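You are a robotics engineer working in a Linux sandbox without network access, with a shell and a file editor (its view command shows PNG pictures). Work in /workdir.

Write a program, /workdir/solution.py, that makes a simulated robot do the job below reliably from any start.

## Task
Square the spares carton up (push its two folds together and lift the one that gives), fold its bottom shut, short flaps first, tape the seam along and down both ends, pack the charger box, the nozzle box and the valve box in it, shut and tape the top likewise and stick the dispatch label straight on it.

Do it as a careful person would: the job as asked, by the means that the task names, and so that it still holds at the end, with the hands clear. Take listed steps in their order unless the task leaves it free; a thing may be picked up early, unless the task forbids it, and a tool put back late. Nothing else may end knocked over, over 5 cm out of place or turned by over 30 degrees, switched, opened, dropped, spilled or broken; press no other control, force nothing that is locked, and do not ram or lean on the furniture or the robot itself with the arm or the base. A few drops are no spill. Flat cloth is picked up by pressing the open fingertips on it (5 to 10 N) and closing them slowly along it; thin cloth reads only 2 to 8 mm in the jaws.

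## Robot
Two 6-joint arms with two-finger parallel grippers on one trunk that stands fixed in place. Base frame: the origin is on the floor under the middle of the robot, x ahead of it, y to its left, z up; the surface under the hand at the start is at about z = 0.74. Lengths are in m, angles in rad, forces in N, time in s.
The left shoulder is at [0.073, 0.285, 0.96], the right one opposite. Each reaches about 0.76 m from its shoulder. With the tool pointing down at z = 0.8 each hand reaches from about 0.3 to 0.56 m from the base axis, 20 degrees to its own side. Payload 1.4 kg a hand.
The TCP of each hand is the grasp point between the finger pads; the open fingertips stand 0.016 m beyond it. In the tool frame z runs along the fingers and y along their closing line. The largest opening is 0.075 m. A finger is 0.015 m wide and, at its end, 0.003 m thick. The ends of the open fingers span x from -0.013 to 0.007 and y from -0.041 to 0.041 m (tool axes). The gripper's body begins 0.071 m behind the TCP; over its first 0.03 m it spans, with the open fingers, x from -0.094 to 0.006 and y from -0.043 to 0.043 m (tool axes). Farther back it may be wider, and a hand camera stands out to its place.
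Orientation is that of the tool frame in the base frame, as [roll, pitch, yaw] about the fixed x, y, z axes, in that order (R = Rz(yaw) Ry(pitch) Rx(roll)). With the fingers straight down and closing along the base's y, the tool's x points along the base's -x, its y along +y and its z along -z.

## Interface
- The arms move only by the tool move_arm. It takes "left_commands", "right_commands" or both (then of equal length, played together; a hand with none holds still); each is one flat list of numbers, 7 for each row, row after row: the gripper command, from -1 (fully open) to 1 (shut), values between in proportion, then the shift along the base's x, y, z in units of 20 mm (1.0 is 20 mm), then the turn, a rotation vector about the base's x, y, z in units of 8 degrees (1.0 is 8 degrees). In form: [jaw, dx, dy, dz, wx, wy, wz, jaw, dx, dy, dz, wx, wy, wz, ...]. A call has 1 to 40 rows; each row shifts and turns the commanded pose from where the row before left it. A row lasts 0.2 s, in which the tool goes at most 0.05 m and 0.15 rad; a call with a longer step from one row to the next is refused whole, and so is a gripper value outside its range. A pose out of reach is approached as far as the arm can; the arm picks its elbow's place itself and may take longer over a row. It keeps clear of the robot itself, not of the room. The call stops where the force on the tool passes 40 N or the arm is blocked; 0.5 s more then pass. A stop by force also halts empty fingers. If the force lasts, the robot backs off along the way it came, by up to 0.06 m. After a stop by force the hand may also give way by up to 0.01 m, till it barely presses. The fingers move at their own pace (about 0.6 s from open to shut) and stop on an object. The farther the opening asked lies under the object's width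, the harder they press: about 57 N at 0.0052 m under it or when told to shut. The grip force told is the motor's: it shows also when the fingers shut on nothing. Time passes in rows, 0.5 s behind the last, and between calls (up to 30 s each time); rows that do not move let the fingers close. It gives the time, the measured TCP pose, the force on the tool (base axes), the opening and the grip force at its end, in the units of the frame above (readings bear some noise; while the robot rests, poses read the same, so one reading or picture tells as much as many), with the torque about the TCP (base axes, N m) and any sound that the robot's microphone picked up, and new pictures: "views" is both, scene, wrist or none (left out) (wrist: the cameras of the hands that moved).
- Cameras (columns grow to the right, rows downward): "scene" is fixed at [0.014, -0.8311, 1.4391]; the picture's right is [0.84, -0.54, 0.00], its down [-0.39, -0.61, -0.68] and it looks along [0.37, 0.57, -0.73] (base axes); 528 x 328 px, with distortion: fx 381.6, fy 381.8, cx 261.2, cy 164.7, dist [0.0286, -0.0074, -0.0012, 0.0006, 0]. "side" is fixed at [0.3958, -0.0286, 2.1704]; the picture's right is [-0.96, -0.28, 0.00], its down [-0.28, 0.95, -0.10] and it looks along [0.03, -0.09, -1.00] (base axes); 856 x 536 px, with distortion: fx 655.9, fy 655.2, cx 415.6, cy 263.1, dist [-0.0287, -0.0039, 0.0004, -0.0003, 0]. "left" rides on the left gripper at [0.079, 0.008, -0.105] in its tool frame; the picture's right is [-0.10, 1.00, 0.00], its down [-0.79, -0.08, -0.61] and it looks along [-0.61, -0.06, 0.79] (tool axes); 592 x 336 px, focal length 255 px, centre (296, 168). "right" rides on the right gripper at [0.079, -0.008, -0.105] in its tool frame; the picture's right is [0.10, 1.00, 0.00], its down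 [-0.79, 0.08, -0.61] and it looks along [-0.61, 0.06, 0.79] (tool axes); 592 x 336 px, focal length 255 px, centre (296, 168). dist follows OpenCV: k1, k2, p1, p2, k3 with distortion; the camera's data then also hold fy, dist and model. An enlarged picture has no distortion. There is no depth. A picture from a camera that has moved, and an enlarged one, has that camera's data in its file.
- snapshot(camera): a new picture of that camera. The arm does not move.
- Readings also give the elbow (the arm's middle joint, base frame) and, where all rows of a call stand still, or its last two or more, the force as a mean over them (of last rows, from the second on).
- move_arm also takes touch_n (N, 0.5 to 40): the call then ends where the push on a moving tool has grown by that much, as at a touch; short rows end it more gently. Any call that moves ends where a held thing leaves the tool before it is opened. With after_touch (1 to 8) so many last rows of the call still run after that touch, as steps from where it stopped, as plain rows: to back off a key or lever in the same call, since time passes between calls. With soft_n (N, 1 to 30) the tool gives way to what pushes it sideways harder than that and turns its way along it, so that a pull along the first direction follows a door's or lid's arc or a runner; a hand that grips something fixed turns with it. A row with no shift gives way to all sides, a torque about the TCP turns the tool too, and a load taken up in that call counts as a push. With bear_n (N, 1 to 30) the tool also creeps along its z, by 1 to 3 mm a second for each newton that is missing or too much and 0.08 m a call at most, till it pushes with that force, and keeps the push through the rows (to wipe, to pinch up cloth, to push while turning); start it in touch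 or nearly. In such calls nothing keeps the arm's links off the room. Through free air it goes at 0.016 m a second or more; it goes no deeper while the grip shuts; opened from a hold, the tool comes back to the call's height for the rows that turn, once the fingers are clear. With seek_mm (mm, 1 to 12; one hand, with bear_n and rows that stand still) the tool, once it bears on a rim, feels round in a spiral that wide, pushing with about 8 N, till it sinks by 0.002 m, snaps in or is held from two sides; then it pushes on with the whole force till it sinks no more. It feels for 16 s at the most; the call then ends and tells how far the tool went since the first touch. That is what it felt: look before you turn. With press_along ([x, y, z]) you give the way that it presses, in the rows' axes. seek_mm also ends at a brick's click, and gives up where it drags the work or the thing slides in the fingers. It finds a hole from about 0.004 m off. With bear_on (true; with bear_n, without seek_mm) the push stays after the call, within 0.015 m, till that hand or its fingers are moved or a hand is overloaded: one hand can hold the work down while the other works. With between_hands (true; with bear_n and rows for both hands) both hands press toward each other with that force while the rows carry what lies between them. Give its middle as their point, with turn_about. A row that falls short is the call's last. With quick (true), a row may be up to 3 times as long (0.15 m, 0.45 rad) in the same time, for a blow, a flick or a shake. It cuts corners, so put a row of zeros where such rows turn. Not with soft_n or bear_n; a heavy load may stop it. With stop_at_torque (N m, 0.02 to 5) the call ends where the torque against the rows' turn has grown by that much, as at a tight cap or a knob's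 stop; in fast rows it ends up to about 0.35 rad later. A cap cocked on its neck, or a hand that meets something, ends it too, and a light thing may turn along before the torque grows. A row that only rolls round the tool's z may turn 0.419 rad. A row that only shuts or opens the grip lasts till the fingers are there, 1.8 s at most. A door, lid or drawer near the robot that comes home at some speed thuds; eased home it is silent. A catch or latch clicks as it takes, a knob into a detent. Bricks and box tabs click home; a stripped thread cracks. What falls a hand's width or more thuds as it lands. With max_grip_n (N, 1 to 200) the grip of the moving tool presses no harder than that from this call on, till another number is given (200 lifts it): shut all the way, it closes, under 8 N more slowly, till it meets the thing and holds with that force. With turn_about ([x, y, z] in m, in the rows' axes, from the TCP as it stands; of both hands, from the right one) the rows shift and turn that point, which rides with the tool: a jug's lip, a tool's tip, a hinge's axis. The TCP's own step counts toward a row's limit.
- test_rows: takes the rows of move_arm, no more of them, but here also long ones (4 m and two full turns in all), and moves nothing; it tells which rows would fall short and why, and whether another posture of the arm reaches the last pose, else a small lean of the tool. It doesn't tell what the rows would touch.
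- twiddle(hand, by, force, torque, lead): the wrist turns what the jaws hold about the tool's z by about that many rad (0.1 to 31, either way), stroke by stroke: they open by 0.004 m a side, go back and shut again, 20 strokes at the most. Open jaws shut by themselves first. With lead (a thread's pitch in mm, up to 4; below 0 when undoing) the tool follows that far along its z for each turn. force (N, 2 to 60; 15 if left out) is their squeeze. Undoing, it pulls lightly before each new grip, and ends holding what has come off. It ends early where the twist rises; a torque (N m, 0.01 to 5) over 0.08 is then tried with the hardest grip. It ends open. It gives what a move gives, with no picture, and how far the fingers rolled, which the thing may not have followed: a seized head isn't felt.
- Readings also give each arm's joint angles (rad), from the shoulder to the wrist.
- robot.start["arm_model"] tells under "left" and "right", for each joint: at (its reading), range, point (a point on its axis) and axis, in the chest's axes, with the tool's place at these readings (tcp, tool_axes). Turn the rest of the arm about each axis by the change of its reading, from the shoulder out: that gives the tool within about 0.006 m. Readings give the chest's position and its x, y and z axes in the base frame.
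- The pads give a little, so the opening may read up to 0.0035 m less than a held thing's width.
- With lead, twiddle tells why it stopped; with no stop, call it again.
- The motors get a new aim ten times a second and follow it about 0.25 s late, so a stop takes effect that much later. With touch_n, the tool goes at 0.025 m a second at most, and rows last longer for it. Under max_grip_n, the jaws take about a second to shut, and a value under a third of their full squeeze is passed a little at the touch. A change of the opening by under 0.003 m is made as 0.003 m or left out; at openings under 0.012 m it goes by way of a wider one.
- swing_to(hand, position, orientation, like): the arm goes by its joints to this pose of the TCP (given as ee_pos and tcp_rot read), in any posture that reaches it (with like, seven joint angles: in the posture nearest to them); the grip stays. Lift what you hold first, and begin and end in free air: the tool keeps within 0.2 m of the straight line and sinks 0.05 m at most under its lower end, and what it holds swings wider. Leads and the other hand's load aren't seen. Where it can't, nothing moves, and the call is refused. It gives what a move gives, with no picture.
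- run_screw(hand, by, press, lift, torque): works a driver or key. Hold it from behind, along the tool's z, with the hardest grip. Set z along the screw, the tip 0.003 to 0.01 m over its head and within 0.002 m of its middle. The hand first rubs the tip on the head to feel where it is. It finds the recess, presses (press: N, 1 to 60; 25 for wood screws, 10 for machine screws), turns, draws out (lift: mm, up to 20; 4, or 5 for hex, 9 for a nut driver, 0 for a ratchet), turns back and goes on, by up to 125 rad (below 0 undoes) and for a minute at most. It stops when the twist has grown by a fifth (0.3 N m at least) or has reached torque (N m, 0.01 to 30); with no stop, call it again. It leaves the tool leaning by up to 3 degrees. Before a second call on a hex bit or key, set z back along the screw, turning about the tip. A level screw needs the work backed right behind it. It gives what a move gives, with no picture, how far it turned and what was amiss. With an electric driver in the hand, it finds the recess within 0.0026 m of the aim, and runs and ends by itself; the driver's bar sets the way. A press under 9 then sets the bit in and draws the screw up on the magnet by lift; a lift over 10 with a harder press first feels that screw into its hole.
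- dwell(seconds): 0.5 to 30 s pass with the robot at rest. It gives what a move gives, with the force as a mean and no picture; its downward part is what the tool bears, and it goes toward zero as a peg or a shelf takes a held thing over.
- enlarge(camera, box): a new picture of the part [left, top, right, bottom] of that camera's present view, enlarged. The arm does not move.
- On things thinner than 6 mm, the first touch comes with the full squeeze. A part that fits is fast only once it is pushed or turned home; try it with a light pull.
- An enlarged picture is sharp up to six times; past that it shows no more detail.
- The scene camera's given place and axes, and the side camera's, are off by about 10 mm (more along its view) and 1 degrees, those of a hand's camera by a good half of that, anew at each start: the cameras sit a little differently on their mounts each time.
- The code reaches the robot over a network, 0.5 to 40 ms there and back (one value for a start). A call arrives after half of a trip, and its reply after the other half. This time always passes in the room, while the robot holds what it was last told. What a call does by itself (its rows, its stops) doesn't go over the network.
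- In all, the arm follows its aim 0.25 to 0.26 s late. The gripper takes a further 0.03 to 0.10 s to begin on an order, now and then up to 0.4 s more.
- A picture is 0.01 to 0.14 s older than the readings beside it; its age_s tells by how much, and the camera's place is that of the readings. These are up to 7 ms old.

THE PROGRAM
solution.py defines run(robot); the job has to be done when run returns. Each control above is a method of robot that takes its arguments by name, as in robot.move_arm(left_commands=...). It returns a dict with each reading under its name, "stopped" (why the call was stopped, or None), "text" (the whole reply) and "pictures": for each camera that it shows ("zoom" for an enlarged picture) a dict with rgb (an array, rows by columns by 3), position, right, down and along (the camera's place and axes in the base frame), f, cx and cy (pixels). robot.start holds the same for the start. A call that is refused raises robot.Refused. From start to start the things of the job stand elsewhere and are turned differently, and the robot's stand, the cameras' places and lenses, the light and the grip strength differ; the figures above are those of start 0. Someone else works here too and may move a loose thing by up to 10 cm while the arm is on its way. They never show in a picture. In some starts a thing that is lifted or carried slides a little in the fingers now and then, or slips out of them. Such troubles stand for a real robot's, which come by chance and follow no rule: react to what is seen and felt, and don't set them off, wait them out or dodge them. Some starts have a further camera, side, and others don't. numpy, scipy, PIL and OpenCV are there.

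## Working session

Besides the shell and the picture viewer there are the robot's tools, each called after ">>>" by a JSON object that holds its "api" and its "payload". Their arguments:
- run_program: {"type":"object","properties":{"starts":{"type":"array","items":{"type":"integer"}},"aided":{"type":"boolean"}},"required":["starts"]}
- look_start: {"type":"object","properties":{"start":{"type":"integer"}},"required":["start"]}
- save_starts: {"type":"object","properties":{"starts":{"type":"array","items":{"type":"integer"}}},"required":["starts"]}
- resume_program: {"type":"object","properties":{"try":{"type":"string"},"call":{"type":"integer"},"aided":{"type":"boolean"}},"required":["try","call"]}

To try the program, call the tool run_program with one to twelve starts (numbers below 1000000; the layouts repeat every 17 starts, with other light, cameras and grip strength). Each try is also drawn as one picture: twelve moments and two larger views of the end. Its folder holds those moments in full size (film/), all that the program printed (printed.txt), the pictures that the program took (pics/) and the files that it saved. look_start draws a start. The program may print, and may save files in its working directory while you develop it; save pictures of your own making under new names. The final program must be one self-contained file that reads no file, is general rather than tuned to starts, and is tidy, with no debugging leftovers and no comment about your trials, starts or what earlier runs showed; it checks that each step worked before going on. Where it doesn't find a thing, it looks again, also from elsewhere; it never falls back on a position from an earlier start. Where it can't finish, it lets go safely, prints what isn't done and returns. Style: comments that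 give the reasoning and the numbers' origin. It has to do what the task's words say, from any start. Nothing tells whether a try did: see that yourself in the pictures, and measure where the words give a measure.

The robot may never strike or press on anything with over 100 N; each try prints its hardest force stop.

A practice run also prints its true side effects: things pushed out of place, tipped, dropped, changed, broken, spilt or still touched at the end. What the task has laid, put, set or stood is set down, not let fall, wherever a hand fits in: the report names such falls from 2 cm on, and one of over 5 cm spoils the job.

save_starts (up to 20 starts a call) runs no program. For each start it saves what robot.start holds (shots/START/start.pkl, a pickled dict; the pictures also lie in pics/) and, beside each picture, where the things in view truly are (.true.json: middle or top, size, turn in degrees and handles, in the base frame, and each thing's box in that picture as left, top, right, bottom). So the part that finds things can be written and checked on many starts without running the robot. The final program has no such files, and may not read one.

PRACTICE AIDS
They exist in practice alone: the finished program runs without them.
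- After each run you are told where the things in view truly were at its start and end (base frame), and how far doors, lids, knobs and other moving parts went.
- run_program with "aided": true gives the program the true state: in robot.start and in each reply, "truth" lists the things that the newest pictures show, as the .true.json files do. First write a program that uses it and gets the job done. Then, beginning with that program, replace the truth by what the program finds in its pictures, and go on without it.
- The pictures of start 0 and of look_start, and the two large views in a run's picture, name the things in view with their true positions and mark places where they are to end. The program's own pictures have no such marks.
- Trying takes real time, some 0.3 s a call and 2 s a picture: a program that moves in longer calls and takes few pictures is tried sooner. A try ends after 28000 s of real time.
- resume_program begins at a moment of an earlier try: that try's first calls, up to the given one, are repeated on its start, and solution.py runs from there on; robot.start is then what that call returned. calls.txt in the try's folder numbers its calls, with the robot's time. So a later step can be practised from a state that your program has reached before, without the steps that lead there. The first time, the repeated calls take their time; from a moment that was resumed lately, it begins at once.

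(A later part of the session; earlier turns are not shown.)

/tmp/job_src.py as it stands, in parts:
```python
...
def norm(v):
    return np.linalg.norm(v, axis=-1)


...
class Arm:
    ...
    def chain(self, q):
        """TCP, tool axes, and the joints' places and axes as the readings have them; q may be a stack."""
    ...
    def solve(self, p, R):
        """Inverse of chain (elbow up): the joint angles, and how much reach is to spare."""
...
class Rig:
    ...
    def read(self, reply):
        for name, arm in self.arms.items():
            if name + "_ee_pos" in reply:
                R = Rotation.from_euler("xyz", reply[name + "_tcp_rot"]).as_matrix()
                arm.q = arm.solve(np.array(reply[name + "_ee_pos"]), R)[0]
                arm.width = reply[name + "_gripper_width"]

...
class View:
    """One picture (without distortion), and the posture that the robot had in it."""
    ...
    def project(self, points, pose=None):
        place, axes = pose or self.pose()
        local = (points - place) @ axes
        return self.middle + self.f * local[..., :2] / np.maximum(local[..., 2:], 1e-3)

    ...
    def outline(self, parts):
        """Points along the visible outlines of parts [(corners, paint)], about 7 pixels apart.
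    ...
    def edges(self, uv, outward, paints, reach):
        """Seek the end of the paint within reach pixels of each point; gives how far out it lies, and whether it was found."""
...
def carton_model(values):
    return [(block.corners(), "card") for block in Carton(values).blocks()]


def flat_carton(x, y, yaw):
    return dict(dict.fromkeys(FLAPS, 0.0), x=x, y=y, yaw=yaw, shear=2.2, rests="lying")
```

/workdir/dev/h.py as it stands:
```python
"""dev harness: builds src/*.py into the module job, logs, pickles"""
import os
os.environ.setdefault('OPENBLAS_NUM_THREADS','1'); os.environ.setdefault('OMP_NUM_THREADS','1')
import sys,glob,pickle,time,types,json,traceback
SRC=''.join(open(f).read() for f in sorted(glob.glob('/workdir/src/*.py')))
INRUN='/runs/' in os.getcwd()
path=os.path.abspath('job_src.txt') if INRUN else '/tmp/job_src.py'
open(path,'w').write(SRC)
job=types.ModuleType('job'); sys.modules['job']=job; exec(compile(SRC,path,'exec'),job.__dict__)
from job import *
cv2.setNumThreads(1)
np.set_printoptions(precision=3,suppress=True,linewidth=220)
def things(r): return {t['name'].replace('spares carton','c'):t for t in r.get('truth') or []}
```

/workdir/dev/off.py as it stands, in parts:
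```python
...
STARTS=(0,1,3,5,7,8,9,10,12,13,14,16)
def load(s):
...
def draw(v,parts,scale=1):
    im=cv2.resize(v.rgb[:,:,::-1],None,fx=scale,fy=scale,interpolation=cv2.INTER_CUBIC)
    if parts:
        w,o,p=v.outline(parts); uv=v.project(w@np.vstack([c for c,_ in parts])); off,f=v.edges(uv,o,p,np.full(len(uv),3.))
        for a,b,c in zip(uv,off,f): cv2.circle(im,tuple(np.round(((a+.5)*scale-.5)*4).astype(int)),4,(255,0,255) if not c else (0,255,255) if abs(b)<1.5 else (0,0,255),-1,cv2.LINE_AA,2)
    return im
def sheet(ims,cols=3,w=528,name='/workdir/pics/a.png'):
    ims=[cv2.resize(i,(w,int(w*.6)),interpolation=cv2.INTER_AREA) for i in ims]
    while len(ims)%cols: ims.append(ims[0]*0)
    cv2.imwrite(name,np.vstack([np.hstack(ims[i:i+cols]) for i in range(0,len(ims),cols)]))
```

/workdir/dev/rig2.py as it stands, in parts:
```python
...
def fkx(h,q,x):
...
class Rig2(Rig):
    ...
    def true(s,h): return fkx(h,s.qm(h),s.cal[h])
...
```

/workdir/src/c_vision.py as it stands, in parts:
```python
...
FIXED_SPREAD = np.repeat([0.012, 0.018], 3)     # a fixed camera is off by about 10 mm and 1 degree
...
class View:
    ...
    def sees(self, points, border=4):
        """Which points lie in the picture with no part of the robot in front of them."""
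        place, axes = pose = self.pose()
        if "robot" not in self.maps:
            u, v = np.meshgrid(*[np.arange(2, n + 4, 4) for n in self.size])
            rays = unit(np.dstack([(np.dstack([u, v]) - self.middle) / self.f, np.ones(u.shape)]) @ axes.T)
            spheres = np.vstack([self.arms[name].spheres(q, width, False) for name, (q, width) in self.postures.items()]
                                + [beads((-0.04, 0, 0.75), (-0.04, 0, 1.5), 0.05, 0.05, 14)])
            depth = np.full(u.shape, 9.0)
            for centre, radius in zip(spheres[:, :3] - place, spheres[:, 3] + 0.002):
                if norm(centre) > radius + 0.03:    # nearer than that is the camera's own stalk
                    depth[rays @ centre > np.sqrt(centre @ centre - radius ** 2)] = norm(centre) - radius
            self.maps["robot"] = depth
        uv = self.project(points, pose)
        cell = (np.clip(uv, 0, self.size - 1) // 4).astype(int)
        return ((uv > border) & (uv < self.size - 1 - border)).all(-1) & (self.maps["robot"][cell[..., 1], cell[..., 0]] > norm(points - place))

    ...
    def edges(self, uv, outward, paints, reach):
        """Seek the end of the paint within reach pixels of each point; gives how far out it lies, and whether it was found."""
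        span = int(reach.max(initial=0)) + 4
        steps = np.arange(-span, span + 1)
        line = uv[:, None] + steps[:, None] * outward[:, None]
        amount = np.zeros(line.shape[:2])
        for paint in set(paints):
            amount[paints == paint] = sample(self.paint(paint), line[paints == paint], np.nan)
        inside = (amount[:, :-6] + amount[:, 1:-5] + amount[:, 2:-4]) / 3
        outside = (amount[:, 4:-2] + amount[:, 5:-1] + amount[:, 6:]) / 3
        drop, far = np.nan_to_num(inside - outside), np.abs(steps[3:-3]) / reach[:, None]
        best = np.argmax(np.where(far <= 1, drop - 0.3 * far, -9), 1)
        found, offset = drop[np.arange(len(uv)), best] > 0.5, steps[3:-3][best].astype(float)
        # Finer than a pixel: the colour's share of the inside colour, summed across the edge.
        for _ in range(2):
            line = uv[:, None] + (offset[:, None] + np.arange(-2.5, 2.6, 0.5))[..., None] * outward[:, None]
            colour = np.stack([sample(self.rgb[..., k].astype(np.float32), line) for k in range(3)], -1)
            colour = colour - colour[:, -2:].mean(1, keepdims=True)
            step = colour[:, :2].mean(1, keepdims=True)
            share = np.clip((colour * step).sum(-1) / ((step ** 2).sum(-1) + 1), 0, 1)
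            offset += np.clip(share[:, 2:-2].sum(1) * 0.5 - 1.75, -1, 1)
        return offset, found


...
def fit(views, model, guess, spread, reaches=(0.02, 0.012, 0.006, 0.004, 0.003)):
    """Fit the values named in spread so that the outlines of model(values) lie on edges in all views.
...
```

View /workdir/pics/a.png

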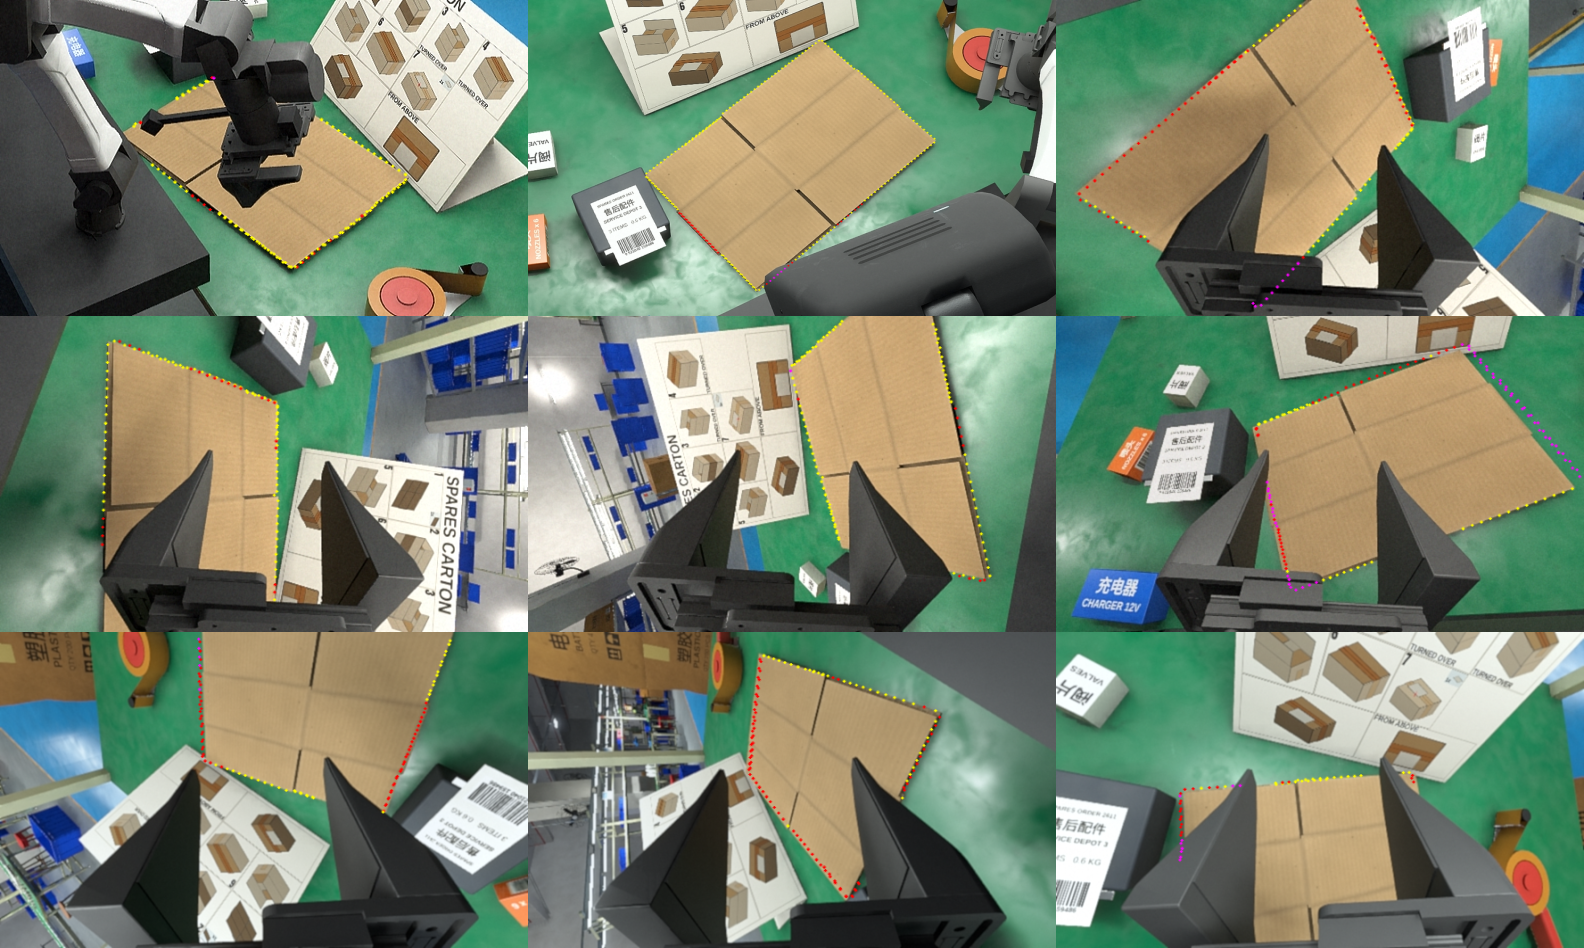

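```bash
cd /workdir/dev; cat > t2.py <<'E'
from off import *
def stats(W,f):
    o=[]
    for v in W:
        parts=carton_model(f); w,n,p=v.outline(parts); uv=v.project(w@np.vstack([c for c,_ in parts])); off,fo=v.edges(uv,n,p,np.full(len(uv),8.))
        o.append('%.1f/%.1f'%(np.median(off[fo]),np.median(np.abs(off[fo]))))
    print(' '.join(o))
def cal(W,err,tr):
    cams={v.camera for v in W}
    return fit(W,carton_model,dict(flat_carton(*tr),**{c:err[c].copy() for c in cams}),dict(x=.001,y=.001,yaw=.1,shear=.3,**{c:ERROR_SPREAD if c in HANDS else FIXED_SPREAD for c in cams}),(.05,.04,.025,.012,.012,.006,.006,.004,.003))
T,V,arms,err,tr=load(10); W=[v for v in V if v.tag=='cal']; f=cal(W,err,tr); print(f.support); stats(W,f); print(np.round(f['right']*1e3),np.round(f['left']*1e3))
T,P0,data=pickle.load(open('../runs/007_start10/data.pkl','rb')); W=[]
for k in err: err[k][:]=0
for h,q,(p,R),pic,dq in data:
    arms[h].q=arms[h].solve(p,R)[0]; arms[HANDS[h=='left']].q=vec(-.7,-.3,2,1.2,1.57,0); W.append(View(h,pic,arms,err))
f=cal(W,err,tr); print(f.support); stats(W,f); print(np.round(f['right']*1e3),np.round(f['left']*1e3))
T,d=pickle.load(open(f'/workdir/runs/039_start10/data.pkl','rb')); print([round(x['pic']['age_s'],2) for x in d if x['tag']=='cal'])
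E
python3 t2.py
```

```text
0.5123203285420944
-0.1/0.6 0.2/2.0 -0.1/0.6 0.0/1.0 -0.8/1.1 5.3/5.6 0.4/1.7 -0.3/3.1 1.1/1.6 0.2/2.9 0.3/0.5 -0.0/0.7 0.4/2.5 0.1/0.7 0.5/4.5 1.0/1.5 0.2/0.7 -0.3/0.8 -0.9/1.6 -0.7/1.4 -1.0/1.7 0.1/2.3 -0.2/0.7 6.0/6.8 -0.2/0.6 -0.0/0.5 2.1/2.8 0.3/2.1
[  5.   9.  -1.   8.  -4. -10. -23.   6.  13.  21.  -8. -39.  -1.   3. -11.   9.   5.  -6.] [ 12.  -1.  -6.  20. -13.  -1.   2.  -6.  18.  29. -10.  48.   1.  -2.  -2.   3.  -3.  -4.]
0.8217016029593095
0.1/0.5 0.1/0.4 -0.2/0.8 -0.1/0.7 0.0/0.7 -0.7/0.7 -0.3/0.6 0.3/0.5 -0.4/0.6 1.1/1.2 -0.0/0.5 -0.2/0.7 -0.4/0.5 0.1/1.7 0.0/0.5 0.3/0.7 0.1/0.7 -0.2/0.7 0.0/0.5 -0.1/0.5 -0.4/0.7 -0.4/0.9 -0.4/0.6 -0.5/0.7 -0.3/0.4 -0.2/0.5 -0.2/0.5 0.9/1.2 -0.3/0.7 -0.3/0.5 0.1/0.5 0.0/1.2 -0.1/1.6 -0.1/0.4 0.7/1.2 -0.1/0.7 -0.1/0.6 0.2/0.6 0.0/0.6 0.2/0.4
[ 10.  -2.  -8.   1. -25.  -1.  -2.   5.  14.  37. -13. -16.   2.   3.  -8.   1.  -3.  -3.] [  5.   0.  -5.   7. -18.   2.  -4.   8.  11.  29.  -2.  41.   2.  -5.   4.  -4. -10.  -2.]
[0.09, 0.08, 0.08, 0.09, 0.1, 0.11, 0.1, 0.11, 0.09, 0.1, 0.1, 0.11, 0.1, 0.09, 0.11, 0.1, 0.09, 0.1, 0.11, 0.09, 0.1, 0.08, 0.1, 0.11, 0.11, 0.11, 0.08, 0.09]
```

```bash
cd /workdir/dev; cat > t2.py <<'E'
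from off import *
import rig2
old=pickle.load(open('cal.pkl','rb'))
def cal(W,err,tr):
    for k in err: err[k][:]=0
    cams={v.camera for v in W}
    return fit(W,carton_model,dict(flat_carton(*tr),**{c:err[c].copy() for c in cams}),dict(x=.0005,y=.0005,yaw=.05,shear=.1,**{c:ERROR_SPREAD if c in HANDS else FIXED_SPREAD for c in cams}),(.05,.04,.025,.012,.006,.004,.003))
rng=np.random.default_rng(0)
for s in (10,9,27):
    T,P0,data=pickle.load(open(f'../runs/007_start{s}/data.pkl','rb')); _,_,arms,err,tr=load(s%17); W=[]
    for h,q,(p,R),pic,dq in data:
        arms[h].q=arms[h].solve(p,R)[0]; arms[HANDS[h=='left']].q=vec(-.7,-.3,2,1.2,1.57,0); W.append(View(h,pic,arms,err))
    for h in HANDS:
        a=arms[h]; w=[v for v in W if v.camera==h]
        q=rng.uniform([-.9,-.9,.4,-1.0,.5,-1.9],[1.4,1.5,2.8,1.45,2.65,1.9],(20000,6)); p,R,_=a.chain(q); q=q[(norm(p-vec(.42,-.2,.85))<.18)&(p[:,2]>.75)&(R[:,2,2]<-.3)]
        f=cal(w,err,tr); P=a.true(q)[0]; O=np.array([rig2.fkx(h,x,old[(s%17,h)])[0] for x in q])
        o=[]
        for n in(6,8,12):
            e=[]
            for k in range(3):
                cal([w[i] for i in rng.choice(20,n,replace=False)],err,tr); e.append(np.sqrt(((a.true(q)[0]-P)**2).sum(1).mean())*1e3)
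            o.append(np.round(e,1))
        print(s,h,'vs old',np.round((P-O).mean(0)*1e3,1),np.round((P-O).std(0)*1e3,1),o)
    if s==10:
        f=cal(W,err,tr); ims=[]
        for v in (W[1],W[13],W[22],W[32]):
            im=draw(v,carton_model(f),3); ims.append(im)
        m=W[1].maps['robot']<.3; im=W[1].rgb[:,:,::-1].copy(); im[cv2.resize(m.astype(np.uint8),None,fx=4,fy=4,interpolation=0)[:336,:592]>0]//=2; ims[0]=np.where(cv2.resize(m.astype(np.uint8),None,fx=12,fy=12,interpolation=0)[:1008,:1776,None]>0,ims[0]//2+60,ims[0])
        sheet(ims,2,800)
E
python3 t2.py
```

```text
Traceback (most recent call last):
  File "/workdir/dev/t2.py", line 15, in <module>
    q=rng.uniform([-.9,-.9,.4,-1.0,.5,-1.9],[1.4,1.5,2.8,1.45,2.65,1.9],(20000,6)); p,R,_=a.chain(q); q=q[(norm(p-vec(.42,-.2,.85))<.18)&(p[:,2]>.75)&(R[:,2,2]<-.3)]
                                                                                    ^^^^^
ValueError: too many values to unpack (expected 3)
```

```bash
cd /workdir/dev; sed -i 's/p,R,_=a.chain(q)/p,R=a.chain(q)[:2]/' t2.py; python3 t2.py
```

```text
10 left vs old [1.  1.6 1.8] [0.9 1.2 1.1] [array([2.6, 3.5, 6.3]), array([2.5, 2.3, 2.1]), array([0.8, 3. , 1.8])]
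10 right vs old [ 0.1 -0.7 -1.5] [1.8 1.2 1.3] [array([4.5, 3.5, 5.5]), array([3.9, 3.7, 2.1]), array([0.8, 3.3, 1.8])]
9 left vs old [-1.8  1.9 -0.5] [0.6 1.  0.9] [array([1.3, 1.4, 2.4]), array([2.7, 2.8, 1.4]), array([1.1, 1.3, 1.6])]
9 right vs old [-0.3  0.3  1. ] [1.7 1.  1.8] [array([2.5, 3.1, 3.3]), array([3.2, 3.1, 3.3]), array([3. , 4.3, 1. ])]
27 left vs old [0.1 1.7 2.5] [1.  1.2 1.2] [array([3.4, 2.1, 2.5]), array([4.4, 4.3, 2.2]), array([3.2, 5.4, 2.7])]
27 right vs old [-1.2 -1.  -2. ] [1.8 1.4 1.4] [array([1.5, 3.7, 3.2]), array([1.4, 1.3, 2.3]), array([0.8, 1.5, 3.5])]
```

View /workdir/pics/a.png

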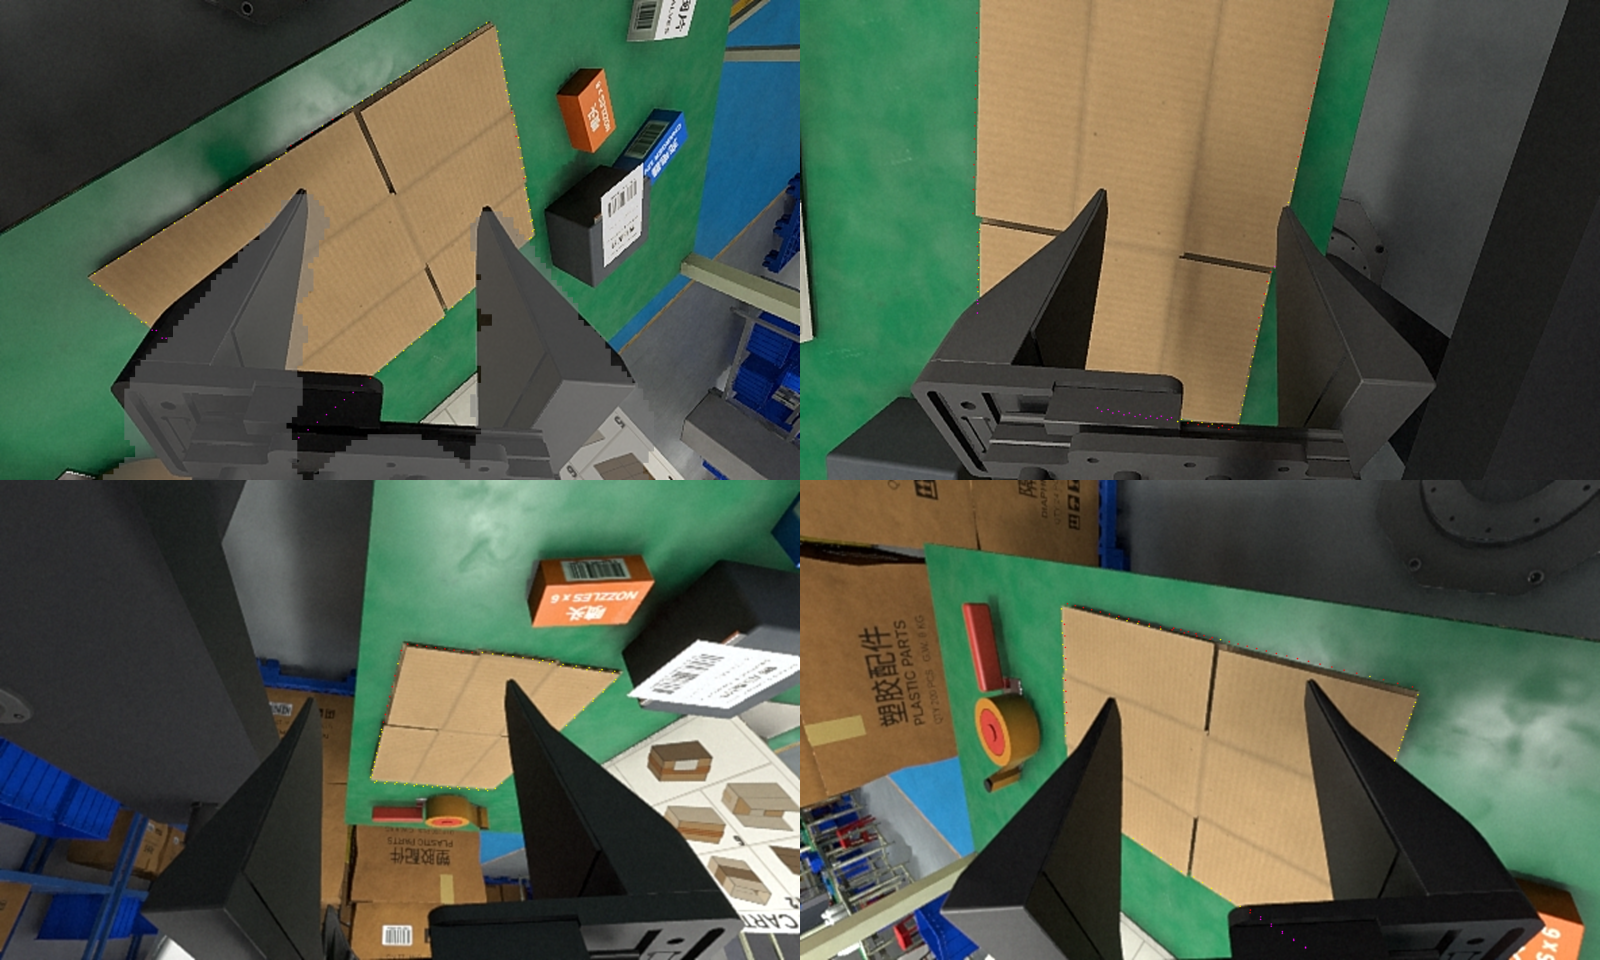

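```bash
cd /workdir; python3 - <<'E'
s=open('src/c_vision.py').read()
s=s.replace('''            self.maps["robot"] = depth
''','''            if self.camera in self.arms:            # the rail of the fingers crosses the bottom of a hand's picture
                depth[(v > 252) & (np.abs(u - self.middle[0]) < 200)] = 0
            self.maps["robot"] = depth
''')
open('src/c_vision.py','w').write(s)
E
cd dev; cat > t2.py <<'E'
from off import *
def cal(W,err,tr):
    for k in err: err[k][:]=0
    cams={v.camera for v in W}
    return fit(W,carton_model,dict(flat_carton(*tr),**{c:err[c].copy() for c in cams}),dict(x=.0005,y=.0005,yaw=.05,shear=.1,**{c:ERROR_SPREAD if c in HANDS else FIXED_SPREAD for c in cams}),(.05,.04,.025,.012,.006,.004,.003,.003))
import inspect,textwrap
src=textwrap.dedent(inspect.getsource(View.edges)); L="colour = colour - colour[:, -2:]"
for name,pre in(('rgb',''),('chroma','colour=colour-colour.mean(-1,keepdims=True); '),('norm','colour=255*colour/(colour.sum(-1,keepdims=True)+30); colour=colour-colour.mean(-1,keepdims=True); '),('log','colour=100*np.log(colour+15); colour=colour-colour.mean(-1,keepdims=True); ')):
  exec(src.replace(L,pre+L),job.__dict__); View.edges=job.edges; rng=np.random.default_rng(0); o=[]; E=[]
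  for s in (10,9,27):
    T,P0,data=pickle.load(open(f'../runs/007_start{s}/data.pkl','rb')); _,_,arms,err,tr=load(s%17); W=[]
    for h,q,(p,R),pic,dq in data:
        arms[h].q=arms[h].solve(p,R)[0]; arms[HANDS[h=='left']].q=vec(-.7,-.3,2,1.2,1.57,0); W.append(View(h,pic,arms,err))
    for h in HANDS:
        a=arms[h]; w=[v for v in W if v.camera==h]
        q=rng.uniform([-.9,-.9,.4,-1.0,.5,-1.9],[1.4,1.5,2.8,1.45,2.65,1.9],(20000,6)); p,R=a.chain(q)[:2]; q=q[(norm(p-vec(.42,-.2,.85))<.18)&(p[:,2]>.75)&(R[:,2,2]<-.3)]
        f=cal(w,err,tr); P=a.true(q)[0]; o.append('%.2f z%.1f'%(f.support,(P-a.chain(q)[0])[:,2].mean()*1e3))
        for k in range(3):
            cal([w[i] for i in rng.choice(20,10,replace=False)],err,tr); E.append(np.sqrt(((a.true(q)[0]-P)**2).sum(1).mean())*1e3)
  print(name,o,np.mean(E).round(2))
E
python3 t2.py
```

```text
rgb ['0.84 z-12.8', '0.84 z-5.2', '0.86 z-12.6', '0.85 z-0.0', '0.81 z-11.9', '0.81 z-5.8'] 2.56
chroma ['0.89 z-12.7', '0.87 z-5.9', '0.92 z-12.5', '0.87 z-0.2', '0.87 z-11.7', '0.87 z-6.4'] 2.41
norm ['0.89 z-13.6', '0.89 z-6.2', '0.90 z-12.7', '0.83 z-0.2', '0.89 z-12.4', '0.85 z-6.4'] 2.29
log ['0.89 z-13.9', '0.88 z-6.4', '0.89 z-13.1', '0.82 z-0.3', '0.88 z-12.6', '0.85 z-6.7'] 2.29
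```

```bash
cd /workdir; python3 - <<'E'
s=open('src/c_vision.py').read()
s=s.replace('''            colour = colour - colour[:, -2:].mean(1, keepdims=True)
''','''            colour = colour - 0.8 * colour.mean(-1, keepdims=True)      # shadows hug edges, so brightness counts little
            colour = colour - colour[:, -2:].mean(1, keepdims=True)
''')
open('src/c_vision.py','w').write(s)
E
cd dev; python3 - <<'E'
from off import *
for s in STARTS:
    T,V,arms,err,tr=load(s)
    print(s,[(n[:8],T[n]['centre'],T[n]['yaw']) for n in('carton leaflet','red tape gun') if n in T],[n for n in T if not n.startswith('c ') and n not in('c','carton leaflet','red tape gun','charger box','nozzle box','valve box','dispatch label','label feeder')])
T,V,arms,err,tr=load(7)
for n in('carton leaflet','red tape gun','label feeder','dispatch label','valve box'): print({k:v for k,v in T[n].items() if k!='box'})
T,V,arms,err,tr=load(10); f,e=pickle.load(open('/tmp/cal10.pkl','rb'))
for k in e: err[k][:]=e[k]
ims=[]
for s,i in((10,0),(7,0),(9,1),(3,1)):
    T,V,arms,err,tr=load(s); v=[v for v in V if v.tag=='survey' and v.camera=='right'][i]; c=v.project(np.array(T['red tape gun']['centre'])).astype(int); c=np.clip(c,[120,80],v.size-[120,80])
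    ims.append(cv2.resize(v.rgb[c[1]-80:c[1]+80,c[0]-120:c[0]+120,::-1],None,fx=3.3,fy=3.3,interpolation=cv2.INTER_CUBIC))
sheet(ims,2,720)
E
ls ../runs/036_start10/pics | head -3; ls ../runs/036_start10/*.png
```

```text
0 [('carton l', [0.703, -0.324, 0.873], -79.0), ('red tape', [0.475, -0.716, 0.769], 21.0)] []
1 [('carton l', [0.777, -0.22, 0.873], -98.0), ('red tape', [0.527, -0.571, 0.769], 2.0)] []
3 [('carton l', [0.851, -0.069, 0.873], -107.0), ('red tape', [0.594, -0.507, 0.769], 30.0)] []
5 [('red tape', [0.521, -0.608, 0.769], -8.0)] []
7 [('carton l', [0.656, -0.246, 0.873], -91.0), ('red tape', [0.359, -0.615, 0.769], 25.0)] []
8 [('carton l', [0.668, -0.138, 0.873], -80.0), ('red tape', [0.439, -0.547, 0.769], 21.0)] []
9 [('red tape', [0.529, -0.676, 0.769], 10.0)] []
10 [('carton l', [0.839, -0.25, 0.873], -90.0), ('red tape', [0.479, -0.576, 0.769], 10.0)] []
12 [('red tape', [0.533, -0.667, 0.769], 18.0)] []
13 [('red tape', [0.551, -0.593, 0.769], -7.0)] []
14 [('carton l', [0.84, -0.269, 0.873], -94.0), ('red tape', [0.499, -0.621, 0.769], 1.0)] []
16 [('red tape', [0.557, -0.485, 0.769], 4.0)] []
{'name': 'carton leaflet', 'centre': [0.656, -0.246, 0.873], 'size': [0.42, 0.193, 0.265], 'yaw': -91.0, 'tilt': 0, 'foot_top_z': [0.74, 1.005]}
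{'name': 'red tape gun', 'centre': [0.359, -0.615, 0.769], 'size': [0.307, 0.125, 0.058], 'yaw': 25.0, 'tilt': 0, 'foot_top_z': [0.74, 0.798], 'handles': [[0.281, -0.67, 0.769]]}
{'name': 'label feeder', 'centre': [0.39, 0.084, 0.777], 'size': [0.12, 0.118, 0.075], 'yaw': -92.0, 'tilt': 0, 'foot_top_z': [0.74, 0.815]}
{'name': 'dispatch label', 'centre': [0.364, 0.084, 0.815], 'size': [0.076, 0.114, 0.0], 'yaw': -92.0, 'tilt': 0, 'foot_top_z': [0.814, 0.816]}
{'name': 'valve box', 'centre': [0.565, 0.156, 0.758], 'size': [0.05, 0.07, 0.036], 'yaw': 74.0, 'tilt': 0, 'foot_top_z': [0.74, 0.776]}
224_zoom.json
224_zoom.png
225_side.json
../runs/036_start10/film.png
../runs/036_start10/shot_191.png
../runs/036_start10/shot_194.png
../runs/036_start10/shot_200.png
../runs/036_start10/shot_205.png
../runs/036_start10/shot_208.png
../runs/036_start10/shot_211.png
../runs/036_start10/shot_214.png
../runs/036_start10/shot_217.png
../runs/036_start10/shot_220.png
```

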